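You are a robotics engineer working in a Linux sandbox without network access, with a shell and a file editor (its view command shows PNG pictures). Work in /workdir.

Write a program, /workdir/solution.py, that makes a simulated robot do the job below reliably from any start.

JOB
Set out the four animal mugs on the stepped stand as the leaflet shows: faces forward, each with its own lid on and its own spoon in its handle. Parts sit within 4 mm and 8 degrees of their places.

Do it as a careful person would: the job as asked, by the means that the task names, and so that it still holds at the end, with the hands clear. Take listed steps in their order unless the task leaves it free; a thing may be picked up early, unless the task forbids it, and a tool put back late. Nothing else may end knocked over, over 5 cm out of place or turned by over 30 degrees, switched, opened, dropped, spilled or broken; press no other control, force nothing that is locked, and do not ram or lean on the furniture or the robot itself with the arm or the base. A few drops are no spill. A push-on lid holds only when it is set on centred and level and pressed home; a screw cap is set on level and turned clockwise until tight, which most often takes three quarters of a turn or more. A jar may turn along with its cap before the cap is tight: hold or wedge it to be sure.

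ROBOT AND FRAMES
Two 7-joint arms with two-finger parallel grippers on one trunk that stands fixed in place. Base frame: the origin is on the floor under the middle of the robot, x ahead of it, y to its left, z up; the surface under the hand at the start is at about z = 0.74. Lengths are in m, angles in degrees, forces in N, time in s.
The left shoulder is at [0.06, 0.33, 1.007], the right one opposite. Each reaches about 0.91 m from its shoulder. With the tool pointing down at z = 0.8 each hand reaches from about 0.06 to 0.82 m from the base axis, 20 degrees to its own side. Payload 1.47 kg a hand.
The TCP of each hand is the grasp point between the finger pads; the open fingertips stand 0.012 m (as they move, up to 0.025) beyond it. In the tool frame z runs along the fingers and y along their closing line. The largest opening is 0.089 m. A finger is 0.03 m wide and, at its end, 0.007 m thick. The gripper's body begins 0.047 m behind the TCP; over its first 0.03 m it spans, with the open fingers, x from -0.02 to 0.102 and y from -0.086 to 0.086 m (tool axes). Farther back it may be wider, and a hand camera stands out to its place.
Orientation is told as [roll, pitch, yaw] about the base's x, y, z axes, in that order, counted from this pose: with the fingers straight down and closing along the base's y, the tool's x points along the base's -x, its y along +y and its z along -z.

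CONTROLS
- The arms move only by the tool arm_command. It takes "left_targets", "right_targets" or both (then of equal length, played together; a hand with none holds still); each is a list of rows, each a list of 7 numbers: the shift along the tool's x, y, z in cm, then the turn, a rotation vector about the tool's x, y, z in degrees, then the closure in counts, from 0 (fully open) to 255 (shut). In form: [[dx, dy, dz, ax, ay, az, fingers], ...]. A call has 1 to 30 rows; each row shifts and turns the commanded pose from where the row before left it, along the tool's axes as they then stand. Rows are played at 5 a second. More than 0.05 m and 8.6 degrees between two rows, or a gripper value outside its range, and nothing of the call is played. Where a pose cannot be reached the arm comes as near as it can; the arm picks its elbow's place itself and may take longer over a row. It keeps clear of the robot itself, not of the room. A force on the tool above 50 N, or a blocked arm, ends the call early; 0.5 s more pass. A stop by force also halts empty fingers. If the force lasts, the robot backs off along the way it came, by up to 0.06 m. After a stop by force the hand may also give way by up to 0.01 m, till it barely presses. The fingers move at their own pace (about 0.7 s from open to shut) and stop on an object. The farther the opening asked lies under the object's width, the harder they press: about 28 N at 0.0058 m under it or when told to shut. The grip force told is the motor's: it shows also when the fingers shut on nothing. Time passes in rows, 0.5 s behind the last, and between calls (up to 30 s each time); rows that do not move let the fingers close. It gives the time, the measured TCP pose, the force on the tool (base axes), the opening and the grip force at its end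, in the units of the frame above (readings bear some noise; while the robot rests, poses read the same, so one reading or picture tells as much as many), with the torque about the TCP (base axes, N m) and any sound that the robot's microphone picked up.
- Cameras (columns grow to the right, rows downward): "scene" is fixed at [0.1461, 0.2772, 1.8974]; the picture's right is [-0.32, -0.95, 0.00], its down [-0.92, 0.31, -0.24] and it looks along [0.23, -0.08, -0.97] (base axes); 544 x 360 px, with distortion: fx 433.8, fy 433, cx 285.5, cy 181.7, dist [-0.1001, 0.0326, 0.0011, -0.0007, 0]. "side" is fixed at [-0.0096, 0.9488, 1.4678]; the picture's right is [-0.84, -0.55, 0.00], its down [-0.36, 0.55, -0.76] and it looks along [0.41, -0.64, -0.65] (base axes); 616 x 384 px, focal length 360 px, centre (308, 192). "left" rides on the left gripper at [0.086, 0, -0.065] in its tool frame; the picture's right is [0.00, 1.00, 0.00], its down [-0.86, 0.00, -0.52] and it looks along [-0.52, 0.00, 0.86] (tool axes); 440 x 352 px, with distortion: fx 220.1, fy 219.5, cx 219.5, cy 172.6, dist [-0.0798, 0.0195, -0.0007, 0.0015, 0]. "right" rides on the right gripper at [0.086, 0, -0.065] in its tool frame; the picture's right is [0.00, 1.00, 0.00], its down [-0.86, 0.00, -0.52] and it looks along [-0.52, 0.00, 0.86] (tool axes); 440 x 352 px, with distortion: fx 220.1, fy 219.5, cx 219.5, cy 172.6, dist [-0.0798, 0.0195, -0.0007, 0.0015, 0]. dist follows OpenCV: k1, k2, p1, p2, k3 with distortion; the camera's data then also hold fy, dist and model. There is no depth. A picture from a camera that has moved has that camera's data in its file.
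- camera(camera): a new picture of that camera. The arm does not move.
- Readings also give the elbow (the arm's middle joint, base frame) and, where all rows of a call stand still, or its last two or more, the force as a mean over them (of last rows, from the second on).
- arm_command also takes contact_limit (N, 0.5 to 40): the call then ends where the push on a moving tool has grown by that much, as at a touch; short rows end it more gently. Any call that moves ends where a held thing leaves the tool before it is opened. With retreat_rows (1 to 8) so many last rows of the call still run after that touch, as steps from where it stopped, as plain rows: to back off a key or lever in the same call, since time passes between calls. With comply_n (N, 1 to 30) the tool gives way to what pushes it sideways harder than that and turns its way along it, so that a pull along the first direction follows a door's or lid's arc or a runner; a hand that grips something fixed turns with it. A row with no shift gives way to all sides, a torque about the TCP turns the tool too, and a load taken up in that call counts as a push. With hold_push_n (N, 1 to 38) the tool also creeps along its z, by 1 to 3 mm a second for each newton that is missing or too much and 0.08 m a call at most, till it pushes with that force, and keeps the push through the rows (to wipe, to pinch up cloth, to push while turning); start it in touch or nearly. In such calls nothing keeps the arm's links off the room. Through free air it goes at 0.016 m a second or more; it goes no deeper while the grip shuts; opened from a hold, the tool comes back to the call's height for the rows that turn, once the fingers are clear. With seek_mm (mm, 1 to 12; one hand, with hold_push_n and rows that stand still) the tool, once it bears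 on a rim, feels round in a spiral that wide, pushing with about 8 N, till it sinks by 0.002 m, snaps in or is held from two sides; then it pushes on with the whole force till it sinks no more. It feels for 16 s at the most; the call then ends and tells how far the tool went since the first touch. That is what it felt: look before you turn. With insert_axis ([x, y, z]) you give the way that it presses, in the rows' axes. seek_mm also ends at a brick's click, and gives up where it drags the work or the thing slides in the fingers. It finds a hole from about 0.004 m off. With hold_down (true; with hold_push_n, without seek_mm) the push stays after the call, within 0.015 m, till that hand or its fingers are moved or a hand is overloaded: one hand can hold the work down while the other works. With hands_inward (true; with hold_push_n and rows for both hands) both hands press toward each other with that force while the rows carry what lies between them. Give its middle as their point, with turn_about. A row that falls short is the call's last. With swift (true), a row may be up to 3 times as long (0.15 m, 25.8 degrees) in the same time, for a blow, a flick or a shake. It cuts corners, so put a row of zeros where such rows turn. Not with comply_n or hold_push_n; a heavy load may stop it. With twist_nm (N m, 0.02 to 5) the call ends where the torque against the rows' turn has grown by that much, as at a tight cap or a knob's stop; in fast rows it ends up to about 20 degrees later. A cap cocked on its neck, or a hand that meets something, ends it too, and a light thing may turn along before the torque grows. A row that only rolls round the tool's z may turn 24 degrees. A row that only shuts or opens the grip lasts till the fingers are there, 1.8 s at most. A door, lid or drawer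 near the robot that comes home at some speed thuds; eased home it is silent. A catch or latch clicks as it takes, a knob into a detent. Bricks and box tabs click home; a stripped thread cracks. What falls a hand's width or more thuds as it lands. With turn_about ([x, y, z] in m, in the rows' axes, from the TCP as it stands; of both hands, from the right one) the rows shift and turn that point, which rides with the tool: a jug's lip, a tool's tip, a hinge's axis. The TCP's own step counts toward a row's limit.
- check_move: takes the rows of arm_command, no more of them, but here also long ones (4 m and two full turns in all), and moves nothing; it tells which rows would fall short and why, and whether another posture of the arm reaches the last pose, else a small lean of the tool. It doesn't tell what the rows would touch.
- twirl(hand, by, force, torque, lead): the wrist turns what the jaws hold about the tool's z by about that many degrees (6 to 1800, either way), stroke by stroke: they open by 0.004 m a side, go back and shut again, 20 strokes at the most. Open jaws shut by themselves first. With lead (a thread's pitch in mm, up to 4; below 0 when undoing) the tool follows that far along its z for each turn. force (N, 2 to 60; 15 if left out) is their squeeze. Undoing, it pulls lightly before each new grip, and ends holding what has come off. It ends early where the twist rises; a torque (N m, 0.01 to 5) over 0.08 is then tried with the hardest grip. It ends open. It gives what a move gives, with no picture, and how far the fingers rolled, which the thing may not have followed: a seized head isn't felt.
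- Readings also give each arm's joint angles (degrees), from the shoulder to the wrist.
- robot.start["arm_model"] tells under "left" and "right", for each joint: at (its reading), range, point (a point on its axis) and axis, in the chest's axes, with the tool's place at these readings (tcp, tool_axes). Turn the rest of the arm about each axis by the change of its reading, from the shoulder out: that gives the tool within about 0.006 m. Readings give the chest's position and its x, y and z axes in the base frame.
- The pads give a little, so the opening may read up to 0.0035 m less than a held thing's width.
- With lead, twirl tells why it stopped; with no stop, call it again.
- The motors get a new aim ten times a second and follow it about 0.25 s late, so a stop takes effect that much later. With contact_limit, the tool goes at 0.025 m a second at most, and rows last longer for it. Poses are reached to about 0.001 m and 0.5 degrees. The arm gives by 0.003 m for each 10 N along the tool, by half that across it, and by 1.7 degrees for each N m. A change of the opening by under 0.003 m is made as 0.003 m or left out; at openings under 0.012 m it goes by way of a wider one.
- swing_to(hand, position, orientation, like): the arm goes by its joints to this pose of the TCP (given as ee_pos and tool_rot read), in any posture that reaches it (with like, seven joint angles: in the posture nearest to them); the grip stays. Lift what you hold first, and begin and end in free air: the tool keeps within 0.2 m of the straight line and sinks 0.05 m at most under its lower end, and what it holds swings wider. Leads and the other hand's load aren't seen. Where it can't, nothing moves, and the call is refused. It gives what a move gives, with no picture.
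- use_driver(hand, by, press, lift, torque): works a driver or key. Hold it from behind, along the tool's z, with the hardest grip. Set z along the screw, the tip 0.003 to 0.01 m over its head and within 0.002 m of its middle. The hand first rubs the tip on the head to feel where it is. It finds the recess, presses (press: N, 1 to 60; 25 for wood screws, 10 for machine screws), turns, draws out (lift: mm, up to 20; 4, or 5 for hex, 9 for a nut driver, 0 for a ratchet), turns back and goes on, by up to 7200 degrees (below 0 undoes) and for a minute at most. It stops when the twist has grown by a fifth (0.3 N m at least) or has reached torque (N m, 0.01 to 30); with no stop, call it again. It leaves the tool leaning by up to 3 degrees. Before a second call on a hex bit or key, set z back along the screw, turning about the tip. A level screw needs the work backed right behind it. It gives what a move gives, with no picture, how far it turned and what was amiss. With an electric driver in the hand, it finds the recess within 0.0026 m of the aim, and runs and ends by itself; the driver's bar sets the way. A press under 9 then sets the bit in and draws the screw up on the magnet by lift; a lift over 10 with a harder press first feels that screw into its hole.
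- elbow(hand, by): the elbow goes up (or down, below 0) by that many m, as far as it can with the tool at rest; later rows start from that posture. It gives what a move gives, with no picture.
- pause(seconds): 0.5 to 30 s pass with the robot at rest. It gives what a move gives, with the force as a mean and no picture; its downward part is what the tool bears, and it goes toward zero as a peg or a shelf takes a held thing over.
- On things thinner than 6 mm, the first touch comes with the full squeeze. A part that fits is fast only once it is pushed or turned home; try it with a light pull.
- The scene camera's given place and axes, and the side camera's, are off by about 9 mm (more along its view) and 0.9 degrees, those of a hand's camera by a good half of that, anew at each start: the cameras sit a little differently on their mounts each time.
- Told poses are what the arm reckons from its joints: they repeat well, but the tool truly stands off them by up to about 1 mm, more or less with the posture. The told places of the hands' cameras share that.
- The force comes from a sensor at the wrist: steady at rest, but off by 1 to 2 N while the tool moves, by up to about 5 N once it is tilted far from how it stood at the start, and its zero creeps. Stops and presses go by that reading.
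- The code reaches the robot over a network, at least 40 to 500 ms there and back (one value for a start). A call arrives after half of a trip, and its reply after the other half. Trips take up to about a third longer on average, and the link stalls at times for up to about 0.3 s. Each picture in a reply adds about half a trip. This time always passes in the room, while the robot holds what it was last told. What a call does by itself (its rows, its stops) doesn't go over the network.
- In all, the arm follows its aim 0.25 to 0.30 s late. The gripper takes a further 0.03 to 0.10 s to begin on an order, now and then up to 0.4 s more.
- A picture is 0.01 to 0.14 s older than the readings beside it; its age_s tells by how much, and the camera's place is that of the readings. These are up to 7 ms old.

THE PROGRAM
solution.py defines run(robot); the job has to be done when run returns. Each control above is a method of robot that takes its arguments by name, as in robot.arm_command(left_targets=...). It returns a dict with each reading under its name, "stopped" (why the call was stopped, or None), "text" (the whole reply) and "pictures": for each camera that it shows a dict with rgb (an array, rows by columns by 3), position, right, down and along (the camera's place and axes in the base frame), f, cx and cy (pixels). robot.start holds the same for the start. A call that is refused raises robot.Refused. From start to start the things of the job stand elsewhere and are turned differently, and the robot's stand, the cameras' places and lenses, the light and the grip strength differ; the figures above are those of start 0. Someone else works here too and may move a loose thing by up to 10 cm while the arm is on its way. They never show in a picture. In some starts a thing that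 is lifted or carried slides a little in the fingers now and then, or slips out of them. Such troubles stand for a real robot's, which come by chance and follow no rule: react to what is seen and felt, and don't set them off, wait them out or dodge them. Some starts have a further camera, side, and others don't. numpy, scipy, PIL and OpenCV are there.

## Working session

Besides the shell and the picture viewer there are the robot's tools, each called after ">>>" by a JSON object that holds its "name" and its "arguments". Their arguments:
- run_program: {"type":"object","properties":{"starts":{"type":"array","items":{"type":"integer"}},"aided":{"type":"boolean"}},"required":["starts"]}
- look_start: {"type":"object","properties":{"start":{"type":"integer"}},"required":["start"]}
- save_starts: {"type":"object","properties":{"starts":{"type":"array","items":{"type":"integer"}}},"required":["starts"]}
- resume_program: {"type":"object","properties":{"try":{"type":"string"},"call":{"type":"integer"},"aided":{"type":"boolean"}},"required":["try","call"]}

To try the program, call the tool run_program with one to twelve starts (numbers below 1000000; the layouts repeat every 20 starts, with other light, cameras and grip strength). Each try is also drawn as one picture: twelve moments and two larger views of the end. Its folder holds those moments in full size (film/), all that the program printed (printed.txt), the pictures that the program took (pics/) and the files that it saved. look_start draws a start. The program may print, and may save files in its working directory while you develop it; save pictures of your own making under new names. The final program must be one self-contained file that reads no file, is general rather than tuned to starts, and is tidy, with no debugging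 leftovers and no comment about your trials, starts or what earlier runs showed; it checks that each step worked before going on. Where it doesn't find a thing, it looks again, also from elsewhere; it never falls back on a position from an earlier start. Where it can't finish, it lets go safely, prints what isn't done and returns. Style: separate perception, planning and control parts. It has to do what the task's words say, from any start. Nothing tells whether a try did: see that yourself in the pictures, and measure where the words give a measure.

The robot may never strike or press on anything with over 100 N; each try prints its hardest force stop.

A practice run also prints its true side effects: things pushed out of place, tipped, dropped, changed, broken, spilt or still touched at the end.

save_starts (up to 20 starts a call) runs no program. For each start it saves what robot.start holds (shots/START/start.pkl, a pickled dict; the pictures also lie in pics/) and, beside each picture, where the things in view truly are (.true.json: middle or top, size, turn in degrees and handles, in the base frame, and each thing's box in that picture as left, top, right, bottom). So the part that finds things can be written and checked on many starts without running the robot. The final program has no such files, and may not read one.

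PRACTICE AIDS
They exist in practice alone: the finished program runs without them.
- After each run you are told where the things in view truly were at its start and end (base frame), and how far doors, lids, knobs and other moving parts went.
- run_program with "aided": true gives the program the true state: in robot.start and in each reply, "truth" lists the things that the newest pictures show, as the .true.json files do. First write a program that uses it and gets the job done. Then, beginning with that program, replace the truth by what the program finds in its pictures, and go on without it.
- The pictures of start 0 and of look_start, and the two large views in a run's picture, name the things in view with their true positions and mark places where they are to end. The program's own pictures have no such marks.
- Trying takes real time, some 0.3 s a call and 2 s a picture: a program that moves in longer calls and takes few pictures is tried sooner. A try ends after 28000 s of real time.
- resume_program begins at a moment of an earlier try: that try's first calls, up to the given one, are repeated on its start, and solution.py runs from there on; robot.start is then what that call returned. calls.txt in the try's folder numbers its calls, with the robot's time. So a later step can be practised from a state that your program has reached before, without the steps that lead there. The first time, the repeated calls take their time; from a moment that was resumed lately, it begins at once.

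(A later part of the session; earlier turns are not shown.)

```bash
cd /workdir; sed -n 431,830p src/b_perception.py
```

```text
    """A plan of the table, or of the part around a spot, on which the views' tints are laid level by level."""
    CELL = 0.004
    REACH = (0.1, -0.6), (1.1, 1.0)  # the corners of the area in front of the robot

    def __init__(self, views, around=None, masked=()):
        low, high = self.REACH if around is None else (around - 0.22, around + 0.22)
        self.views, self.low = views, np.array(low)
        self.size = tuple(int(n) for n in (np.array(high) - low) / self.CELL)
        self.spots = self.low + self.CELL * np.indices(self.size).T
        self.weights = [view.legible * ~view.silhouette(masked, 2) for view in views]
        self.layers = {}

    def layer(self, tint, height):
        if (tint, height) not in self.layers:
            cells = np.array([[self.CELL, 0, self.low[0]], [0, self.CELL, self.low[1]], [0, 0, 1]])
            total = 0
            for view, weight in zip(self.views, self.weights):
                homography = view.level(height) @ cells
                ahead = np.indices(self.size).T @ homography[2, :2] + homography[2, 2] > 0.03
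                weighted = np.dstack([view.tints[tint] * weight, weight])
                total += ahead[..., None] * cv2.warpPerspective(weighted, homography, self.size,
                                                                flags=cv2.INTER_LINEAR | cv2.WARP_INVERSE_MAP)
            self.layers[tint, height] = total[..., 0] / np.maximum(total[..., 1], 0.5)
        return self.layers[tint, height]

    def gather(self, layer, points, yaw):
        """For each spot, the layer's mean over the points as they lie around that spot."""
        cells = np.round(carry(turn(z=yaw), points)[:, :2] / self.CELL).astype(int)
        half = np.abs(cells).max()
        kernel = np.zeros((2 * half + 1,) * 2, np.float32)
        np.add.at(kernel, (half + cells[:, 1], half + cells[:, 0]), 1 / len(cells))
        return cv2.filter2D(layer, -1, kernel, borderType=cv2.BORDER_CONSTANT)

    def scores(self, template, yaws, level=TABLE):
        """How well a template matches, for each yaw and spot."""
        return np.array([sum(weight * self.gather(self.layer(tint, level + points[0, 2]), points, yaw)
                             for tint, weight, points in template) for yaw in yaws])

    def peaks(self, scores, yaws, count, level=TABLE, allowed=None):
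        """The best few poses, well apart from each other, with their scores."""
        best, found = scores.max(0), []
        if allowed is not None:
            best[~allowed] = -np.inf
        for _ in range(count):
            row, column = np.unravel_index(best.argmax(), best.shape)
            if best[row, column] > 0:
                spot = self.spots[row, column]
                found.append((best[row, column], upright(*spot, level, yaws[scores[:, row, column].argmax()])))
                best[np.linalg.norm(self.spots - spot, axis=2) < 0.03] = -np.inf
        return found


# --- Which side of a lid is its front ----------------------------------------

# The marks on the front of the ears: how far they stand out, their half width and half height,
# and how they differ from the glaze in the logarithms of red, green and blue.
MARKS = {"frog": (0.0052, 0.003, 0.004, (0, -1.6, 0)), "bunny": (0.004, 0.003, 0.004, (0, 1.4, 1.4)),
         "fox": (0.0045, 0.003, 0.004, (0, 0, 1.0)), "koala": (0.0061, 0.001, 0.003, (2.0, 2.0, 2.0))}
UNSEEN_MARKS = 0.55  # between a front's strength and a back's


def mark_strengths(view, lid, others):
    """How clearly each ear in sight bears a mark on the side that is turned to the camera; 1 is clear."""
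    depth, width, height, contrast = MARKS[lid.animal]
    side = np.sign(carry(inverse(lid.pose), view.pose[:3, 3])[1])
    middle, flanks = grid((-0.3, 0.3), [0], (-0.4, 0, 0.4)), grid((-1.6, 1.6), [0], (-0.4, 0, 0.4))
    patches = grid(np.linspace(-0.0008, 0.0008, 5), [0], (-0.001, 0, 0.001))[:, None] + np.vstack(
        [middle, flanks]) * (width, 0, height)
    strengths = []
    for x in (-0.0284, 0.0284):
        points = carry(lid.pose, (patches + (x, side * depth, 0.022)).reshape(-1, 3))
        pixels = view.project(points).reshape(len(patches), -1, 2)
        if sample(view.free, pixels).min() > 0.99 and not hidden_by(
                [t for t in others if t is not lid], points, view.pose[:3, 3], -0.001).any():
            shade = np.log(sample(view.rgb, pixels) + 4) @ contrast
            strengths.append((shade[:, :6].mean(1) - shade[:, 6:].mean(1)).max())
    return strengths


# --- Keeping the world up to date --------------------------------------------

def glaze_share(views, part, others):
    """The share of the part's visible surface that has its own tint."""
    own = seen = 0
    for view in views:
        eye = view.pose[:3, 3]
        ahead = [t for t in others if t is not part and (t.kind, part.kind) != ("stand", "mug")
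                 and np.linalg.norm(t.pose[:3, 3] - eye) < np.linalg.norm(part.pose[:3, 3] - eye) + 0.02]
        hollow = [carry(inverse(view.pose) @ part.pose, circle(0, 0, MUG_HEIGHT, MUG_BORE, 24))] * (part.kind == "mug")
        weights = view.legible * (view.silhouette([part]) & ~view.silhouette(ahead) & ~view.cover(hollow))
        own, seen = own + (weights * view.tints[tint_of(part.kind, part.animal)]).sum(), seen + weights.sum()
    return (own + 10) / (seen + 20)


def handle_merit(views, mug, others, angle=0.0, span=0.001):
    """How well edges and tint bear out a handle at an angle from the believed one; None if that is out of sight."""
    handle = Thing("handle", mug.animal, mug.pose @ turn(z=angle))
    others = [t for t in others if t is not mug] + [Thing("body", mug.animal, mug.pose)]
    views = [view for view in views if len(outline(view, handle, others)[0]) > 30]
    rim, own, seen = carry(handle.pose, circle(TUBE_X, 0, TUBE_TOP, (TUBE_RADIUS + TUBE_BORE) / 2, 12)), 0, 4
    for view in views:
        pixels = view.project(rim)[None]
        weights = sample(view.legible, pixels)[0] * ~hidden_by(others, rim, view.pose[:3, 3], 0)
        own, seen = own + weights @ sample(view.tints[mug.animal], pixels)[0], seen + weights.sum()
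    offsets = grid(spread(span, 0.001), spread(span, 0.001), [0])
    return edge_scores(views, handle, others, offsets).max() + 0.3 * own / seen if views else None


def best_views(views, thing, count):
    """The views that show most of the thing."""
    sizes = [len(outline(view, thing)[0]) for view in views]
    return [views[i] for i in np.argsort(sizes)[::-1][:count] if sizes[i] > 10]


class Perception:
    """Finds and measures the things of a world in views."""
    FACING_ROBOT = np.arange(-134, -45, 2) * DEG
    LEAST_MATCH = {"mug": 0.33, "face-up mug": 0.33, "face-down mug": 0.33, "handle": 0.22, "lid": 0.28,
                   "upturned lid": 0.33, "spoon": 0.12, "lying spoon": 0.25, "stand": 0.4, "block": 0.21}
    LEAST_MERIT = {"upturned lid": 0.57, "lying spoon": 0.4, "block": 0.2}  # of edges and tints together

    def __init__(self, world):
        self.world = world
        self.cameras = {"left": Camera(), "right": Camera()}
        self.table = None  # its outline

    def match(self, views, thing, span=0.0):
        """How well the pictures' edges bear the thing out, within a span of its pose: 0 by chance, 1 at best."""
        offsets = grid(spread(span, 0.001), spread(span, 0.001), [0])
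        return edge_scores(views, thing, self.world.known(), offsets).max()

    def shows(self, views, thing):
        """Whether the thing, or a mug or lid on it, is seen where it is believed to be."""
        if thing.kind == "spoon":
            return self.shows_spoon(views, thing)
        if thing.kind == "mug" and self.lacks_handle(views, thing):
            return False
        return self.match(views, thing, 0.003) > self.LEAST_MATCH[thing.kind] or any(
            self.shows(views, rider) for rider in self.world.riders(thing) if rider.kind != "spoon")

    def shows_spoon(self, views, spoon):
        """Whether one of the views shows both a spoon's edges and its tint; a pale tint needs clearer edges."""
        least = max(self.LEAST_MATCH[spoon.kind], 0.22 * (tint_of(spoon.kind, spoon.animal) == "pale"))
        return any(self.match([view], spoon, 0.003) > least and glaze_share([view], spoon, self.world.known()) > 0.27
                   for view in views)

    def lacks_handle(self, views, mug):
        """Whether the views that show the place of a mug's handle well enough show no handle there."""
        merits = [handle_merit([view], mug, self.world.known(), span=0.002) for view in views]
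        return max((merit for merit in merits if merit is not None), default=1.0) < self.LEAST_MATCH["handle"]

    def turn_to_handle(self, views, mug):
        """Turns a mug about its axis if its handle clearly shows at another side; tells whether it did."""
        others, angles = self.world.known(), np.arange(3, 360, 3) * DEG
        least = 0.2 + max(handle_merit(views, mug, others) or 0, 0.15)
        if least > 0.75:
            return False
        merits = [handle_merit(views, mug, others, angle) or 0 for angle in angles]
        if max(merits) > least:
            mug.pose = mug.pose @ turn(z=angles[np.argmax(merits)])
        return max(merits) > least

    def belies(self, view, thing):
        """Whether a view shows enough of a thing's place to tell that it is not there."""
        return len(outline(view, thing, self.world.known())[0]) > 40 and self.match([view], thing, 0.003) < 0.16

    def refine(self, views, thing, doubts, span, turns):
        """Fits a standing thing within a span of its believed pose, turned by one of the turns; gives its match."""
        views, others = best_views(views, thing, 5), self.world.known()
        if not views:
            return 0.0
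        step = max(0.001, min(apart(view.pose, thing.pose)[0] / view.focal for view in views))
        offsets = grid(*(spread(min(span, 3 * doubt), step) for doubt in doubts[:2]), [0]) @ thing.pose[:3, :3].T
        if thing.kind == "lid":
            align(views, thing, others, offsets, [0], doubts[0])
            fit(views, {thing: UNTURNED}, others, reaches=(2,))
            offsets = np.zeros((1, 3))
        align(views, thing, others, offsets, turns if doubts[5] > DEG else [0], doubts[0])
        fit(views, {thing: PROPPED if thing.kind == "upturned lid" else doubts}, others)
        return self.match(views, thing)

    def register(self, views, thing):
        """For a thing on display, shifts the display to where the views show the stand: their errors then cancel."""
        if self.world.on_display(thing):
            self.measure(views, self.world.stand, UNTURNED)

    def measure(self, views, thing, doubts=STANDING):
        """Corrects the pose of a standing thing; tells whether it is there."""
        self.register(views, thing)
        before = thing.pose
        self.refine(views, thing, doubts, 0.006, range(-12, 13, 3))
        if thing.kind == "mug" and doubts is STANDING and self.turn_to_handle(best_views(views, thing, 3), thing):
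            self.refine(views, thing, doubts, 0.003, range(-3, 4))
        found, after, thing.pose = self.shows(views, thing), thing.pose, before
        if found:
            self.world.move(thing, after)
        return found

    def measure_mouth(self, view, mug):
        """Corrects the place of a mug by its handle's mouth, which a lid does not hide."""
        self.register([view], mug)
        mouth = Thing("mouth", mug.animal, mug.pose)
        fit([view], {mouth: UNTURNED}, self.world.known([mug]), reaches=(3, 2, 1.5, 1.5))
        self.world.move(mug, mouth.pose)

    def measure_nudge(self, views, mug, spoon):
        """Corrects the pose of a mug that a spoon may have turned or shifted on its way in."""
        self.register(views, mug)
        handle, others = Thing("filled handle", mug.animal, mug.pose), self.world.known([mug, spoon])
        align(views, handle, others, spread(0.004, 0.001)[:, None] * mug.pose[:3, 0], range(-8, 9))
        fit(views, {handle: NUDGED}, others)
        self.world.move(mug, handle.pose)

    def recognise(self, views, thing):
        """Whether the thing is still there; one that stands bare and free is measured too."""
        if thing.kind in ("spoon", "stand") or (thing.kind == "mug" and self.world.riders(thing)):
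            return self.shows(views, thing)
        return self.measure(views, thing)

    def fit_held(self, view, part, tool, span=0.005):
        """Fits a held part around its believed pose; a mug or a lid is sought up to a span across the pads."""
        others, pivot = self.world.known(), carry(inverse(part.pose), tool[:3, 3])
        if part.kind in ("mug", "lid"):
            offsets = grid(spread(span, 0.001), spread(0.001, 0.001), spread(0.016, 0.001)) @ tool[:3, :3].T
            align([view], part, others, offsets, range(-9, 10, 3))
            fit([view], {part: HELD}, others, reaches=(5, 4, 3, 2, 1.5), pivot=pivot)
        else:
            doubts = HELD_EDGE_ON if part.kind == "spoon" else HELD
            fit([view], {part: doubts}, others, reaches=(4, 3, 2, 1.5), pivot=pivot)

    def measure_held(self, view, part, tool):
        """Corrects the pose of a held part, which may have slid between the pads, a mug as far as their ends."""
        found = [(self.LEAST_MATCH[part.kind], part.pose)]
        for slid, span in ((0, 0.005), (0.017, 0.015))[:2 if part.kind == "mug" else 1]:
            part.pose = shift(*(slid * tool[:3, 2])) @ found[0][1]
            self.fit_held(view, part, tool, span)
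            if part.kind == "mug" and self.turn_to_handle([view], part):
                self.fit_held(view, part, tool)
            found.append((self.match([view], part), part.pose))
            if found[-1][0] > 0.48:
                break
        part.pose = max(found, key=lambda pair: pair[0])[1]

    def choose(self, views, thing, peaks, span=0.01):
        """Gives the thing the pose, out of those that its tints suggest, that fits best, if any does; and its merit."""
        found = [(self.LEAST_MERIT.get(thing.kind, 0.3), None)]
        turns = range(0, 180, 4) if thing.kind == "lid" else range(-12, 13, 2)
        peaks = sorted(peaks, key=lambda peak: -peak[0])[:6]
        for score, thing.pose in peaks:
            if score > 0.6 * peaks[0][0]:
                match = self.refine(views, thing, STANDING, span, turns)
                if match > 0.6 * self.LEAST_MATCH.get(thing.kind, 0) and (
                        not thing.animal or self.shows(best_views(views, thing, 5), thing)):
                    found.append((np.sqrt(match * min(score, 1)), thing.pose))
        merit, thing.pose = max(found, key=lambda pair: pair[0])
        return 0.0 if thing.pose is None else merit

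    def on_table(self, chart, margin):
        mask = np.zeros(chart.spots.shape[:2], np.uint8)
        cv2.fillConvexPoly(mask, ((self.table - chart.low) / chart.CELL).round().astype(np.int32), 1)
        return cv2.distanceTransform(mask, cv2.DIST_L2, 3) * chart.CELL > margin

    def room(self, chart, thing, level, gap=0.022):
        """The spots within the arms' reach where a thing could rest at a level without being inside another."""
        points, others = np.insert(chart.spots, 2, level, axis=2)[:, :, None], self.world.known([thing])
        near = np.linalg.norm(points[..., :2] - self.world.shoulders[:, :2], axis=3).min(2) < ARM_REACH
        borne = self.on_table(chart, 0.01) if level == TABLE else clearance(points, others, table=False) < 0.003
        return near & borne & (clearance(points + 0.03 * UP, others, table=False) > gap)

    def find_table(self, views):
        chart = Chart(views)
        wood = cv2.morphologyEx((chart.layer("wood", TABLE) > 0.5).astype(np.uint8), cv2.MORPH_OPEN, np.ones((3, 3)))
        joined = cv2.morphologyEx(wood, cv2.MORPH_CLOSE, np.ones((9, 9)))
        count, labels, sizes, _ = cv2.connectedComponentsWithStats(joined)
        if count < 2:
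            raise Setback("the table is not in sight")
        top = chart.spots[labels == 1 + np.argmax(sizes[1:, cv2.CC_STAT_AREA])]
        self.table = cv2.boxPoints(cv2.minAreaRect(top.astype(np.float32)))

    def find_stand(self, views):
        """Finds the stand, and by it roughly how cameras sit that are not calibrated yet."""
        stand, chart, yaws = self.world.stand, Chart(views), np.arange(0, 360, 4) * DEG
        cameras = [camera for camera in self.cameras.values() if not camera.calibrated]
        for _, stand.pose in chart.peaks(chart.scores(template_of("stand", None), yaws), yaws, 1,
                                         allowed=self.on_table(chart, 0.08)):
            fit(views, {stand: STANDING}, cameras=cameras, reaches=(10, 8, 6, 4, 3, 2))
            if self.match(views, stand) < 0.25:
                stand.pose = None
                for camera in cameras:
                    camera.mount = np.eye(4)

    def find_backdrop(self, views, thing):
        """Finds the leaflet or the carton, which the hands have to keep clear of."""
        chart = Chart(views, masked=self.world.known())
        scores = chart.scores(template_of(thing.kind, None), self.FACING_ROBOT)
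        self.choose(views, thing, chart.peaks(scores, self.FACING_ROBOT, 2, allowed=self.on_table(chart, 0.06)))

    def find_part(self, views, part, spot=None):
        """Finds a mug or a lid, anywhere or around a spot; gives the merit of its pose. A lid may be on its mug."""
        mug, lid = (self.world.part(kind, part.animal) for kind in ("mug", "lid"))
        chart = Chart(views, spot)
        rests = [(level, self.room(chart, part, level)) for level in (TABLE, TABLE + LOW_STEP, TABLE + HIGH_STEP)]
        if part is lid and mug.pose is not None:
            rests.append((mug.pose[2, 3] + LID_SEAT, np.linalg.norm(chart.spots - mug.pose[:2, 3], axis=2) < 0.008))
        elif part is lid and spot is not None:
            rests += [(level + LID_SEAT, room) for level, room in rests]
        template, yaws = template_of(part.kind, part.animal), np.arange(0, 1 if part is lid else 360, 10) * DEG
        peaks = [peak for level, room in rests if room.any()
                 for peak in chart.peaks(chart.scores(template, yaws, level), yaws, 4, level, room)]
        if part is mug and lid.pose is not None and lid.pose[2, 3] > TABLE + HIGH_STEP + 0.001:
            peaks = [(1.0, lid.pose @ shift(z=-LID_SEAT) @ turn(z=yaw * DEG)) for yaw in (0, 180, -24, 24, 156, 204)]
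        return self.choose(views, part, peaks)

    def find_spoons(self, views):
        """Finds the block by its row of spoons, and which spoon stands where in it."""
        block, spoons = self.world.block, [t for t in self.world.missing() if t.kind == "spoon"]
        chart = Chart(views, masked=self.world.known([block]))
        singles = [chart.scores(template_of("spoon", p.animal), [0], TABLE + SOCKET_FLOOR)[0] for p in spoons]
        sockets = grid(SOCKETS, [0], [0])

        def seating(pose):
            """For a block at a pose: each spoon, the socket that suits it best, and how well."""
            cells = (carry(pose, sockets)[None, :, :2] - chart.low) / chart.CELL
            fits = np.array([sample(cv2.dilate(single, np.ones((3, 3))), cells)[0] for single in singles]).clip(0)
            return [(spoons[i], SOCKETS[j], fits[i, j]) for i, j in zip(*linear_sum_assignment(-np.sqrt(fits)))]

        if block.pose is None:
            any_spoon = np.sqrt(np.max(singles, axis=0).clip(0))
            scores = np.array([chart.gather(any_spoon, sockets, yaw) for yaw in self.FACING_ROBOT])
            peaks = [(np.mean([np.sqrt(seat[2]) for seat in seating(pose)]) ** 2, pose) for _, pose in chart.peaks(
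                scores, self.FACING_ROBOT, 12, allowed=self.room(chart, block, TABLE))]
            if not self.choose(views, block, peaks, span=0.006):
                return
        for spoon, socket, score in seating(block.pose):
            spoon.pose = block.pose @ shift(socket, 0, SOCKET_FLOOR) @ turn(x=SPOON_LEAN)
            if score < 0.12 or not self.shows(views, spoon):
                spoon.pose = None

    def find_in_handles(self, views, spoon):
        for spoon.pose in self.world.empty_handles():
            if self.match(views, spoon, 0.002) > 2 * self.LEAST_MATCH["spoon"] and self.shows(views, spoon):
                return
        spoon.pose = None

    def find_lying_spoon(self, views, spoon, spot):
        chart, yaws = Chart(views, spot, masked=self.world.known()), np.arange(0, 360, 10) * DEG
        scores = chart.scores(template_of(spoon.kind, spoon.animal), yaws)
        peaks = chart.peaks(scores, yaws, 4, allowed=self.room(chart, spoon, TABLE, 0.004))
        merit = self.choose(views, spoon, peaks)
        if merit and not self.shows_spoon(views, spoon):
            spoon.pose = None
        return merit

    def find_fallen(self, views, sorts=PART_KINDS, spot=None):
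        """Finds missing parts of the given sorts that have fallen over, anywhere or around a spot."""
        for part in [thing for thing in self.world.missing() if thing.kind in sorts and thing.animal]:
            found, find = [], self.find_lying_spoon if part.kind == "spoon" else self.find_part
            for lying in (self.world.part(kind, part.animal) for kind in FALLEN if FALLEN[kind][0] == part.kind):
                found.append((find(views, lying, spot), lying, lying.pose))
                lying.pose = None
            _, lying, lying.pose = max(found, key=lambda option: option[0])

    def find_missing(self, views, spot=None):
        """Looks in the views for whatever has no known place, anywhere or around a spot."""
        world = self.world
        if self.table is None:
            self.find_table(views)
        if world.stand.pose is None:
            self.find_stand(views)
        for thing in (world.leaflet, world.carton):
            if thing.pose is None:
                self.find_backdrop(views, thing)
        for kind, animal in itertools.product(("lid", "mug"), ("frog", "bunny", "fox", "koala")):
            if world.part(kind, animal) in world.missing():
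                self.find_part(views, world.part(kind, animal), spot)
        for thing in world.missing():
            if thing.kind == "spoon" and world.block.pose is not None:
                self.find_in_handles(views, thing)
        if any(thing.kind == "spoon" for thing in world.missing()):
            self.find_spoons(views)

    def calibrate(self, views):
        """Fits the cameras' mounts together with the things that have clear edges, and drops what does not fit."""
        world = self.world
        things = [t for t in world.known() if t.kind in ("stand", "mug", "lid")]
        fit(views, {t: STANDING for t in things}, world.known(), list(self.cameras.values()),
            reaches=(5, 3, 2, 1.5, 1.5))
        for camera in self.cameras.values():
            camera.calibrated = True
        for thing in things:
            if thing.animal and not self.shows(best_views(views, thing, 5), thing):
                thing.pose = None
        if world.block.pose is not None:
            self.measure(views, world.block)
```

```bash
cd /workdir; cat src/c_planning.py src/d_control.py
```

```text
# =============================================================================
# Planning
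# =============================================================================

class Arm:
    """Kinematics of one arm, solved with the upper arm's roll held at zero."""

    def __init__(self, model, chest):
        self.zero = np.radians(model["at"])
        self.limits = np.radians(model["range"]) + np.array([6, -6]) * DEG
        self.limits[3, 0] = 32 * DEG  # the elbow stays bent, so that short moves stay precise
        self.points = np.array(model["point"]) + chest
        self.axes = unit(np.array(model["axis"], float))
        self.cross = np.array([np.cross(np.eye(3), axis) for axis in self.axes])
        self.tool = shift(*(np.array(model["tcp"]) + chest))
        self.tool[:3, :3] = Rotation.from_matrix(np.array(model["tool_axes"]).T).as_matrix()
        self.shoulder = self.points[0]
        self.sense = np.sign(self.axes[0, 2])

    def forward(self, joints):
        """Tool poses, and each joint's point and axis, for rows of joint angles."""
        moved = np.tile(np.eye(4), (len(joints), 1, 1))
        points, axes = [], []
        for j, (point, axis, cross) in enumerate(zip(self.points, self.axes, self.cross)):
            points.append(carry(moved, point))
            axes.append(moved[:, :3, :3] @ axis)
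            angle = (joints[:, j] - self.zero[j])[:, None, None]
            step = np.tile(np.eye(4), (len(joints), 1, 1))
            step[:, :3, :3] += np.sin(angle) * cross + (1 - np.cos(angle)) * (cross @ cross)
            step[:, :3, 3] = point - step[:, :3, :3] @ point
            moved = moved @ step
        return moved @ self.tool, np.stack(points, 1), np.stack(axes, 1)

    def solve(self, poses, seed=None):
        """Joint angles for a stack of tool poses, and which of them are within reach."""
        joints = np.zeros((len(poses), 7))
        if seed is None:
            wrist = carry(poses, np.array([0, 0, -0.247])) - self.shoulder
            bearing = np.arctan2(wrist[:, 1], wrist[:, 0])
            yaw = np.arctan2(-poses[:, 0, 1], poses[:, 1, 1])
            joints[:] = 0, 0.2, 0, 1.9, 0, 1.1, 0
            joints[:, 0] = self.sense * bearing
            joints[:, 6] = self.sense * wrap(np.pi - yaw + bearing)
        else:
            joints[:] = seed
        miss = np.ones(len(poses))
        busy = np.arange(len(poses))
        for _ in range(25):
            tool, points, axes = self.forward(joints[busy])
            error = np.c_[poses[busy, :3, 3] - tool[:, :3, 3],
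                          0.3 * rotvec_of(poses[busy] @ inverse(tool))]
            miss[busy] = np.linalg.norm(error, axis=1)
            rates = np.concatenate([np.cross(axes, tool[:, None, :3, 3] - points), 0.3 * axes], 2)
            rates[:, 2] = 0
            normal = rates.transpose(0, 2, 1) @ rates + 1e-4 * np.eye(6)
            step = (rates @ np.linalg.solve(normal, error[..., None]))[..., 0]
            joints[busy] += step / np.maximum(1, np.abs(step).max(1, keepdims=True) / 0.4)
            busy = busy[miss[busy] > 1e-4]
            if not len(busy):
                break
        if seed is None:
            joints[:, 6] = wrap(joints[:, 6])
        return joints, (miss < 5e-4) & self.allows(joints)

    def allows(self, joints):
        within = ((joints > self.limits[:, 0]) & (joints < self.limits[:, 1])).all(1)
        unfolded = (joints[:, 3] < 166 * DEG) & (joints[:, 5] > 8 * DEG) & (np.abs(joints[:, 4]) < 95 * DEG)
        return within & unfolded


def hand_points(opening):
    """Points on the hand in the tool frame: the fingers and the bulk behind them."""
    fingers = [finger_points(opening, side) for side in (-1, 1)]
    palm = grid((-0.03, 0, 0.03), (-0.04, -0.02, 0, 0.02, 0.04), (-0.06,))
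    camera = grid((0.045, 0.064, 0.083, 0.102), (-0.024, -0.008, 0.008, 0.024), (-0.047, -0.09))
    wrist = [circle(0, 0, z, 0.055, 10) for z in (-0.09, -0.12, -0.16, -0.2, -0.25)]
    return np.vstack([*fingers, palm, camera, *wrist])


def solid_points(kind):
    """Points on the outside of a part, in its frame."""
    points = []
    for frame, half, rounding in SOLIDS[kind]:
        around = circle(0, 0, 0, 1, 16 if half[0] > 0.02 else 8)
        around[:, :2] = np.sign(np.round(around[:, :2], 6)) * (half[:2] - rounding) + around[:, :2] * rounding
        levels = np.linspace(-half[2], half[2], 2 + int(half[2] / 0.012))
        points += [carry(frame, around + z * UP) for z in levels]
    return np.vstack(points)


@dataclass(frozen=True)
class Handling:
    """How a kind of part is handled."""
    width: float  # between the pads
    opening: float  # of the fingers on the way in and out
    draw: float  # straight way up that frees the fingers from it, or it from its holder
    insert: float  # straight way down into its seat
    stand_off: float  # above the grasp, where the hand looks before it goes in
    hover: float  # above the goal, where it looks before it sets the part down


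HANDLING = {"mug": Handling(0.073, WIDE_OPEN, 0.04, 0.012, 0.08, 0.03),
            "lid": Handling(0.017, 0.040, 0.03, 0.014, 0.07, 0.045),
            "upturned lid": Handling(0.077, WIDE_OPEN, 0.06, 0.015, 0.1, 0.04),
            "spoon": Handling(0.0063, 0.028, 0.038, 0.057, 0.06, 0.078),
            "lying spoon": Handling(0.0063, 0.031, 0.055, 0.038, 0.08, 0.05),
            **dict.fromkeys(("face-up mug", "face-down mug"), Handling(0.074, WIDE_OPEN, 0.06, 0.015, 0.1, 0.04))}


@dataclass(eq=False)
class Grasp:
    tool: np.ndarray  # the tool's pose in the part's frame
    cost: float


def grasps_of(kind):
    """The ways to take a part: a spot on it is brought to a spot on the pads. The angles are in degrees."""
    def grasp(spot, yaw, lean, pad, cost):
        tool = shift(*spot) @ turn(z=yaw * DEG) @ turn(y=lean * DEG) @ FINGERS_DOWN @ shift(*-np.array(pad))
        return Grasp(tool, cost + abs(lean) / 12)

    tip = tip_reach(HANDLING[kind].width)
    leans = (0, -12, 12, -24, 24, -36, 36)
    if kind == "mug":
        return [grasp(0.060 * UP, yaw + side, lean, (0, 0, 0), 0.5 * (side == 0) + abs(yaw) / 60)
                for yaw in range(-50, 51, 10) for side in (180, 0) for lean in leans]
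    if kind == "lid":
        return [grasp(0.030 * UP, yaw + side, lean, (-lean / 3100, 0, tip - 0.008), abs(yaw) / 12)
                for yaw in (0, -12, 12) for side in (180, 0) for lean in leans]
    if kind == "spoon":
        hiding = 6  # from this lean on, the fingers hide ever more of the stem from the camera
        return [grasp(0.095 * UP, side, lean, (0, 0, tip - 0.012), 0.3 * (side == 180) + max(0, lean / hiding - 1))
                for side in (180, 0) for lean in leans + (-6, 6, -18, 18, -30, 30, -44, 44)]
    # To stand a lying part up, the hand leans toward its top, and grips with the pads' lowest corners.
    if kind == "lying spoon":
        holds = ((0, 0), (-0.02, 0), (-0.04, 0), (0.01, 24), (0.01, 36), (0.01, 45))
        return [grasp((0, y, 0.0033), 90 * side, lean * side, (-0.0135 * side * (lean > 0), 0, tip - 0.0018),
                      -lean / 12) for side in (1, -1) for y, lean in holds]
    if kind == "upturned lid":
        height, holds = 0.025, [(0, lean) for lean in (-20, 0, 28, 38, 48, 58)]
    else:
        height, holds = MUG_RADIUS, ((-0.01, -20), (-0.01, 0), (0, 0), (0.007, 34), (0.007, 45), (0.007, 56))
    halfway = 42  # from this lean, it leans about as far to the other side at the end
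    return [grasp((0, y, height), 90 * side, lean * side, (-0.005 * side * np.sign(lean), 0, tip - 0.009),
                  (abs(lean - halfway) - abs(lean)) / 12) for side in (1, -1) for y, lean in holds]


@dataclass
class Transfer:
    side: str
    grasp: Grasp
    goal: np.ndarray
    cost: float


def look_pose(target, yaw, elevation, distance, pitch=0.0):
    """The tool pose whose camera sees the target along yaw and down by elevation; pitch lifts the fingers."""
    camera = turn(z=yaw) @ turn(y=elevation + CAMERA_TILT - 90 * DEG) @ FINGERS_DOWN @ CAMERA_ON_TOOL
    camera[:3, 3] = target
    return camera @ shift(z=-distance) @ turn(x=-pitch) @ inverse(CAMERA_ON_TOOL)


def tool_pose(x, y, z, yaw, lean=0):
    """A tool pose with the fingers down or leaning toward the camera; the angles are in degrees."""
    return upright(x, y, z, yaw * DEG) @ turn(y=lean * DEG) @ FINGERS_DOWN


# Where each hand waits while the other works, and from where it overlooks the table, high above all on it.
PARKING = {"left": tool_pose(0.22, 0.68, 1.13, 200), "right": tool_pose(0.22, -0.66, 1.13, 150)}
OVERVIEWS = {
    "right": [tool_pose(0.30, -0.08, 1.18, 0, 3), tool_pose(0.42, 0.05, 1.18, -90, 6),
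              tool_pose(0.55, -0.22, 1.2, 180, 26), tool_pose(0.50, 0.02, 1.2, 180, 26)],
    "left": [tool_pose(0.30, 0.26, 1.18, 20, 3), tool_pose(0.30, 0.58, 1.18, 5, 3),
             tool_pose(0.55, 0.64, 1.2, 180, 26), tool_pose(0.55, 0.40, 1.2, 180, 26),
             tool_pose(0.50, 0.15, 1.2, 180, 26), tool_pose(0.42, -0.05, 1.18, 130, 26)],
}


@dataclass
class Sight:
    """A wish for a view; see look_pose. `slack` is the play in yaw, and the subject does not count as in the way."""
    target: np.ndarray
    yaw: float
    elevation: float
    distance: float
    pitch: float = 0.0
    slack: float = 40 * DEG
    subject: tuple = None


class Planner:
    TRAVEL_GAP = 0.022
    GRASP_GAP = 0.003

    def __init__(self, world, arms):
        self.world, self.arms = world, arms

    def rate(self, side, part, grasps, pose, rise):
        """What each grasp costs with the part at a pose and up to `rise` above it; inf if it is no good."""
        arm = self.arms[side]
        tools = pose @ np.array([g.tool for g in grasps])
        low, good = arm.solve(tools)
        high, reached = arm.solve(shift(z=rise) @ tools, low)
        good &= reached
        cost = np.full(len(grasps), np.inf)
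        if good.any():
            handling, others = HANDLING[part.kind], self.world.known([part])
            gap, lowest = 1.0, 0.005 * (part.kind == "lying spoon")  # the fingers all but touch what it lies on
            for opening, heights in ((handling.opening, np.linspace(lowest, rise, 3)), (handling.width, (lowest,))):
                for z in heights:
                    gap = np.minimum(gap, clearance(carry(shift(z=z) @ tools[good], hand_points(opening)), others))
            stretch = np.maximum(0, 1 - np.minimum(low, high)[good, 3] / (62 * DEG))
            wound = np.maximum(0, np.abs(low[good, 6]) / (150 * DEG) - 1)
            cramped = np.maximum(0, 1 - gap / 0.015)
            cost[good] = np.where(gap > self.GRASP_GAP, 6 * stretch + 15 * wound + 5 * cramped ** 2, np.inf)
        return cost

    def rate_pick(self, side, part, grasps, pose):
        return self.rate(side, part, grasps, pose, self.draw_of(part.kind, pose))

    def rate_place(self, side, part, grasps, pose):
        return self.rate(side, part, grasps, pose, max(HANDLING[part.kind].insert, HANDLING[part.kind].draw))

    @staticmethod
    def draw_of(kind, pose):
        """How far a part is lifted straight up; a spoon sits deeper in a handle than in the block."""
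        seated = kind == "spoon" and pose[2, 3] > TABLE + LOW_STEP
        return HANDLING[kind].insert if seated else HANDLING[kind].draw

    def above(self, side, tool, least, wish):
        """A pose `wish` above the tool's; at the arm's limit, one that is lower or nearer the shoulder."""
        arm = self.arms[side]
        inward = unit((arm.shoulder - tool[:3, 3]) * (1, 1, 0))
        steps = grid(np.linspace(max(wish, least), least, 4), (0, 0.25, 0.5, -0.25))
        poses = np.array([shift(*(z * UP + k * (z - least) * inward)) @ tool for z, k in steps])
        good = arm.solve(poses)[1]
        return poses[np.argmax(good)] if good.any() else poses[-1]

    def transfer(self, part, goals, handicaps):
        """The best way to bring a part to one of the goals, or else to a spot from where that can be done."""
        grasps = grasps_of(part.kind)
        own = np.array([g.cost for g in grasps])
        picks = {s: own + self.rate_pick(s, part, grasps, part.pose) for s in self.arms}
        places = {s: np.array([self.rate_place(s, part, grasps, goal) for goal in goals]) for s in self.arms}
        options = [Transfer(s, grasps[np.argmin(costs)], goal, costs.min() + handicaps[s])
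                   for s in self.arms for goal, costs in zip(goals, picks[s] + places[s])]
        best = min(options, key=lambda option: option.cost)
        if not np.isfinite(best.cost):
            best = self.relay(part, grasps, picks, {s: own + places[s].min(0) for s in self.arms}) or best
        if not np.isfinite(best.cost):
            raise Setback(f"no way to bring the {part} to its place")
        return best

    def free_spots(self, part):
        """Spots where a part can wait: empty handles for a spoon, else room amid the things on the table."""
        others = self.world.known([part])
        if part.kind == "spoon":
            return np.array([seat[:3, 3] for seat in self.world.empty_handles()]).reshape(-1, 3)
        corners = np.array(self.world.first_spots + self.world.spots(), np.float32)
        outline = cv2.convexHull(corners)
        spots = grid(*(np.arange(lo, hi, 0.03) for lo, hi in zip(corners.min(0), corners.max(0))), [TABLE])
        spots = spots[[cv2.pointPolygonTest(outline, (float(x), float(y)), False) > 0 for x, y, _ in spots]]
        room = np.vstack([circle(0, 0, z, r, 12) for z in (0.012, 0.06) for r in (0.015, 0.045)])
        return spots[clearance(spots[:, None] + room, others, table=False) > 0.03]

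    def resting_poses(self, part, sides):
        """Level poses at a few free spots that the given arms reach with ease."""
        spots = self.free_spots(part)
        strain = sum(np.abs(np.linalg.norm((spots - self.arms[s].shoulder)[:, :2], axis=1) - 0.45) for s in sides)
        easiest = spots[np.argsort(strain)[:12]]
        return [upright(*spot, yaw * DEG) for spot in easiest[::1 + len(easiest) // 5] for yaw in range(0, 360, 60)]

    def relay(self, part, grasps, picks, places):
        """A transfer to a spot on the table from where one of the arms can finish."""
        options = []
        for first, second in itertools.product(self.arms, repeat=2):
            ins = [i for i in np.argsort(picks[first])[:4] if np.isfinite(picks[first][i])]
            outs = [i for i in np.argsort(places[second])[:4] if np.isfinite(places[second][i])]
            for pose in self.resting_poses(part, (first, second)) if ins and outs else []:
                down = picks[first][ins] + self.rate_place(first, part, [grasps[i] for i in ins], pose)
                on = places[second][outs] + self.rate_pick(second, part, [grasps[i] for i in outs], pose)
                options.append(Transfer(first, grasps[ins[np.argmin(down)]], pose, down.min() + on.min()))
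        return min(options, key=lambda option: option.cost, default=None)

    def viewpoints(self, sight, handicaps):
        """Arms and free poses with a clear sight of the target, the most like the wish first."""
        changes = grid(np.linspace(-sight.slack, sight.slack, 9), np.array([0, 10, 20, 30, -10]) * DEG,
                       (0, 0.04, 0.09, 0.15))
        poses = np.array([look_pose(sight.target, sight.yaw + a, sight.elevation + e, sight.distance + d, sight.pitch)
                          for a, e, d in changes])
        good = clearance(carry(poses, hand_points(WIDE_OPEN)), self.world.known()) > 0.028
        costs = np.abs(changes) @ (1, 1.5, 6)
        if sight.subject is not None:
            eyes = (poses @ CAMERA_ON_TOOL)[:, None, None, :3, 3]
            ends = np.vstack([circle(*sight.target, 0.03, 6), sight.target])[:, None]
            lines = ends + (eyes - ends) * np.linspace(0.05, 0.8, 30)[:, None]
            blocked = (clearance(lines, self.world.known(sight.subject), table=False) < 0.002).mean(1)
            good &= blocked < 0.5
            costs += 4 * blocked
        options = [(costs[i] + handicap / 5, side, poses[i]) for side, handicap in handicaps.items()
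                   for i in np.flatnonzero(good & self.arms[side].solve(poses)[1])]
        return [option[1:] for option in sorted(options, key=lambda option: option[0])]

    def route(self, side, start, joints, goal, points, without=(), stride=70 * DEG):
        """A low, clear way: straight up, swings by the joints of up to a stride each, straight down to the goal.

        Returns the tool poses at its corners, each with the joints that it is swung to
        or None for a straight move.
        """
        arm, things = self.arms[side], self.world.known(without)
        goal_joints, reached = arm.solve(goal[None])
        if not reached[0]:
            raise Setback(f"the {side} arm cannot reach that pose")

        def gap_of(poses):
            return clearance(carry(poses, points), things).min()

        def exits(pose, seed):
            """Poses above a pose, to or from which a straight move is clear."""
            inward = unit((arm.shoulder - pose[:3, 3]) * (1, 1, 0))
            steps = grid((0, 0.02, 0.04, 0.06, 0.09, 0.12, 0.16, 0.2, 0.25, 0.3), (0, 0.3, -0.3))
            poses = np.array([shift(*(z * (UP + k * inward))) @ pose for z, k in steps])
            solved, good = arm.solve(poses, seed)
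            least = min(gap_of(pose[None]) - 0.001, 0.012)
            found = {}
            for (z, _), via, angles in zip(steps[good], poses[good], solved[good]):
                if z not in found and gap_of(blend(pose, via, np.linspace(0, 1, 2 + int(z / 0.02)))) > least:
                    found[z] = z, via, angles
            return list(found.values()) or [(0.0, pose, seed)]

        def swing(a, b):
            count = 3 + int(np.abs((b - a) * (1, 1, 1, 1, 0.4, 0.4, 0.25)).max() / 0.035)
            return arm.forward(np.linspace(a, b, count))[0]

        best = None
        pairs = itertools.product(exits(start, joints), exits(goal, goal_joints[0]))
        for out, into in sorted(pairs, key=lambda pair: pair[0][0] + pair[1][0]):
            gap = gap_of(swing(out[2], into[2]))
            if best is None or gap > best[0]:
                best = gap, [out, into]
            if gap > self.TRAVEL_GAP:
                break
        gap, (out, into) = best
        stops = [out[2], into[2]]
        if gap < self.TRAVEL_GAP:
            for lean, bend in ((-15, 115), (-35, 125)):
                between = (out[2] + into[2]) / 2
                between[1:6] = np.array([lean, 0, bend, 0, 180 + lean - bend]) * DEG
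                detour = min(gap_of(swing(out[2], between)), gap_of(swing(between, into[2])))
                if detour > gap:
                    gap, stops = detour, [out[2], between, into[2]]
        if gap < 0.008:
            raise Setback(f"no clear way for the {side} hand")
        corners = [(out[1], None)] if out[0] else []
        for a, b in zip(stops, stops[1:]):
            legs = np.linspace(a, b, 2 + int(np.abs((b - a) * (1, 1, 1, 1, 0.5, 0.5, 0.5)).max() / stride))[1:]
            corners += zip(arm.forward(legs)[0], legs)
        corners[-1] = into[1], into[2]
        return corners + ([(goal, None)] if into[0] else [])


# =============================================================================
# Control
# =============================================================================

class Hand:
    """One arm and its gripper. Rows continue from the commanded pose, so that is tracked."""

    def __init__(self, robot, side):
        self.robot, self.side = robot, side
        self.reply = robot.start
        self.aim = self.pose
        self.counts = 0
        self.parked = False

    def reading(self, name):
        return self.reply[f"{self.side}_{name}"]

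    @property
    def pose(self):
        pose = shift(*self.reading("ee_pos"))
        pose[:3, :3] = Rotation.from_euler("xyz", self.reading("tool_rot"), degrees=True).as_matrix()
        return pose @ FINGERS_DOWN

    @property
    def joints(self):
        return np.radians(self.reading("joint angles"))

    @property
    def width(self):
        return self.reading("grip_width")

    def call(self, control, **arguments):
        try:
            self.reply = getattr(self.robot, control)(**arguments)
        except self.robot.Refused as refusal:
            raise Refusal(f"the {self.side} arm refused {control}: {refusal}") from None
        return self.reply["stopped"]

    def settle(self):
        self.call("pause", seconds=0.5)

    def rows_to(self, goal, stride):
        distance, angle = apart(self.aim, goal)
        count = int(max(distance / stride, angle / (8 * DEG))) + 1
        poses = blend(self.aim, goal, np.linspace(0, 1, count + 1))
        steps = inverse(poses[:-1]) @ poses[1:]
        return np.c_[100 * steps[:, :3, 3], np.degrees(rotvec_of(steps)), np.full(count, self.counts)].tolist()

    def slide(self, goal, stride=0.03, touch=None, rest=True):
        """Moves straight to a pose. With `touch` (N) it ends at a contact; tells whether it met one."""
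        rows = self.rows_to(goal, stride) + [[0, 0, 0, 0, 0, 0, self.counts]] * (2 if rest else 0)
        limit = {"contact_limit": touch} if touch else {}
        self.parked = False
        for first in range(0, len(rows), 30):
            stopped = self.call("arm_command", **{f"{self.side}_targets": rows[first:first + 30]}, **limit)
            if stopped:
                self.settle()
                self.aim = self.on_line(goal)
                if touch and "force" in stopped:
                    return True
                raise Setback(f"the {self.side} hand was stopped: {stopped}")
        self.arrive(goal)
        return False

    def on_line(self, goal):
        """Where the commanded pose lies after a stop: on its line, as far along as the tool got."""
        way = (goal - self.aim)[:3, 3]
        share = np.clip((self.pose - self.aim)[:3, 3] @ way / max(way @ way, 1e-9), 0, 1)
        aim = blend(self.aim, goal, [share])[0]
        distance, angle = apart(aim, self.pose)
        return aim if distance < 0.002 and angle < 1.5 * DEG else self.pose

    def arrive(self, goal):
        self.aim = goal
        distance, angle = apart(goal, self.pose)
        if distance > 0.008 or angle > 4 * DEG:
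            self.settle()
            distance, angle = apart(goal, self.pose)
            if distance > 0.005 or angle > 3 * DEG:
                self.aim = self.pose
                raise Setback(f"the {self.side} hand fell short of its pose")

    def swing(self, goal, joints):
        orientation = Rotation.from_matrix((goal @ FINGERS_DOWN)[:3, :3]).as_euler("xyz", degrees=True)
        self.parked = False
        stopped = self.call("swing_to", hand=self.side, position=goal[:3, 3].tolist(),
                            orientation=orientation.tolist(), like=np.degrees(joints).tolist())
        if stopped:
            self.settle()
            self.aim = self.pose
            raise Setback(f"the {self.side} hand was stopped: {stopped}")
        self.arrive(goal)

    def follow(self, corners):
        """Goes along a planned route and comes to rest."""
        for pose, joints in corners:
            if joints is None:
                self.slide(pose, stride=0.04, rest=False)
            else:
                self.swing(pose, joints)
        self.settle()

    def set_opening(self, opening):
        counts = int(round(255 * (1 - opening / WIDE_OPEN)))
        if counts != self.counts:
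            self.counts = counts
            self.call("arm_command", **{f"{self.side}_targets": [[0, 0, 0, 0, 0, 0, counts]]})

    def picture(self):
        return self.robot.camera(camera=self.side)["pictures"][self.side]
```

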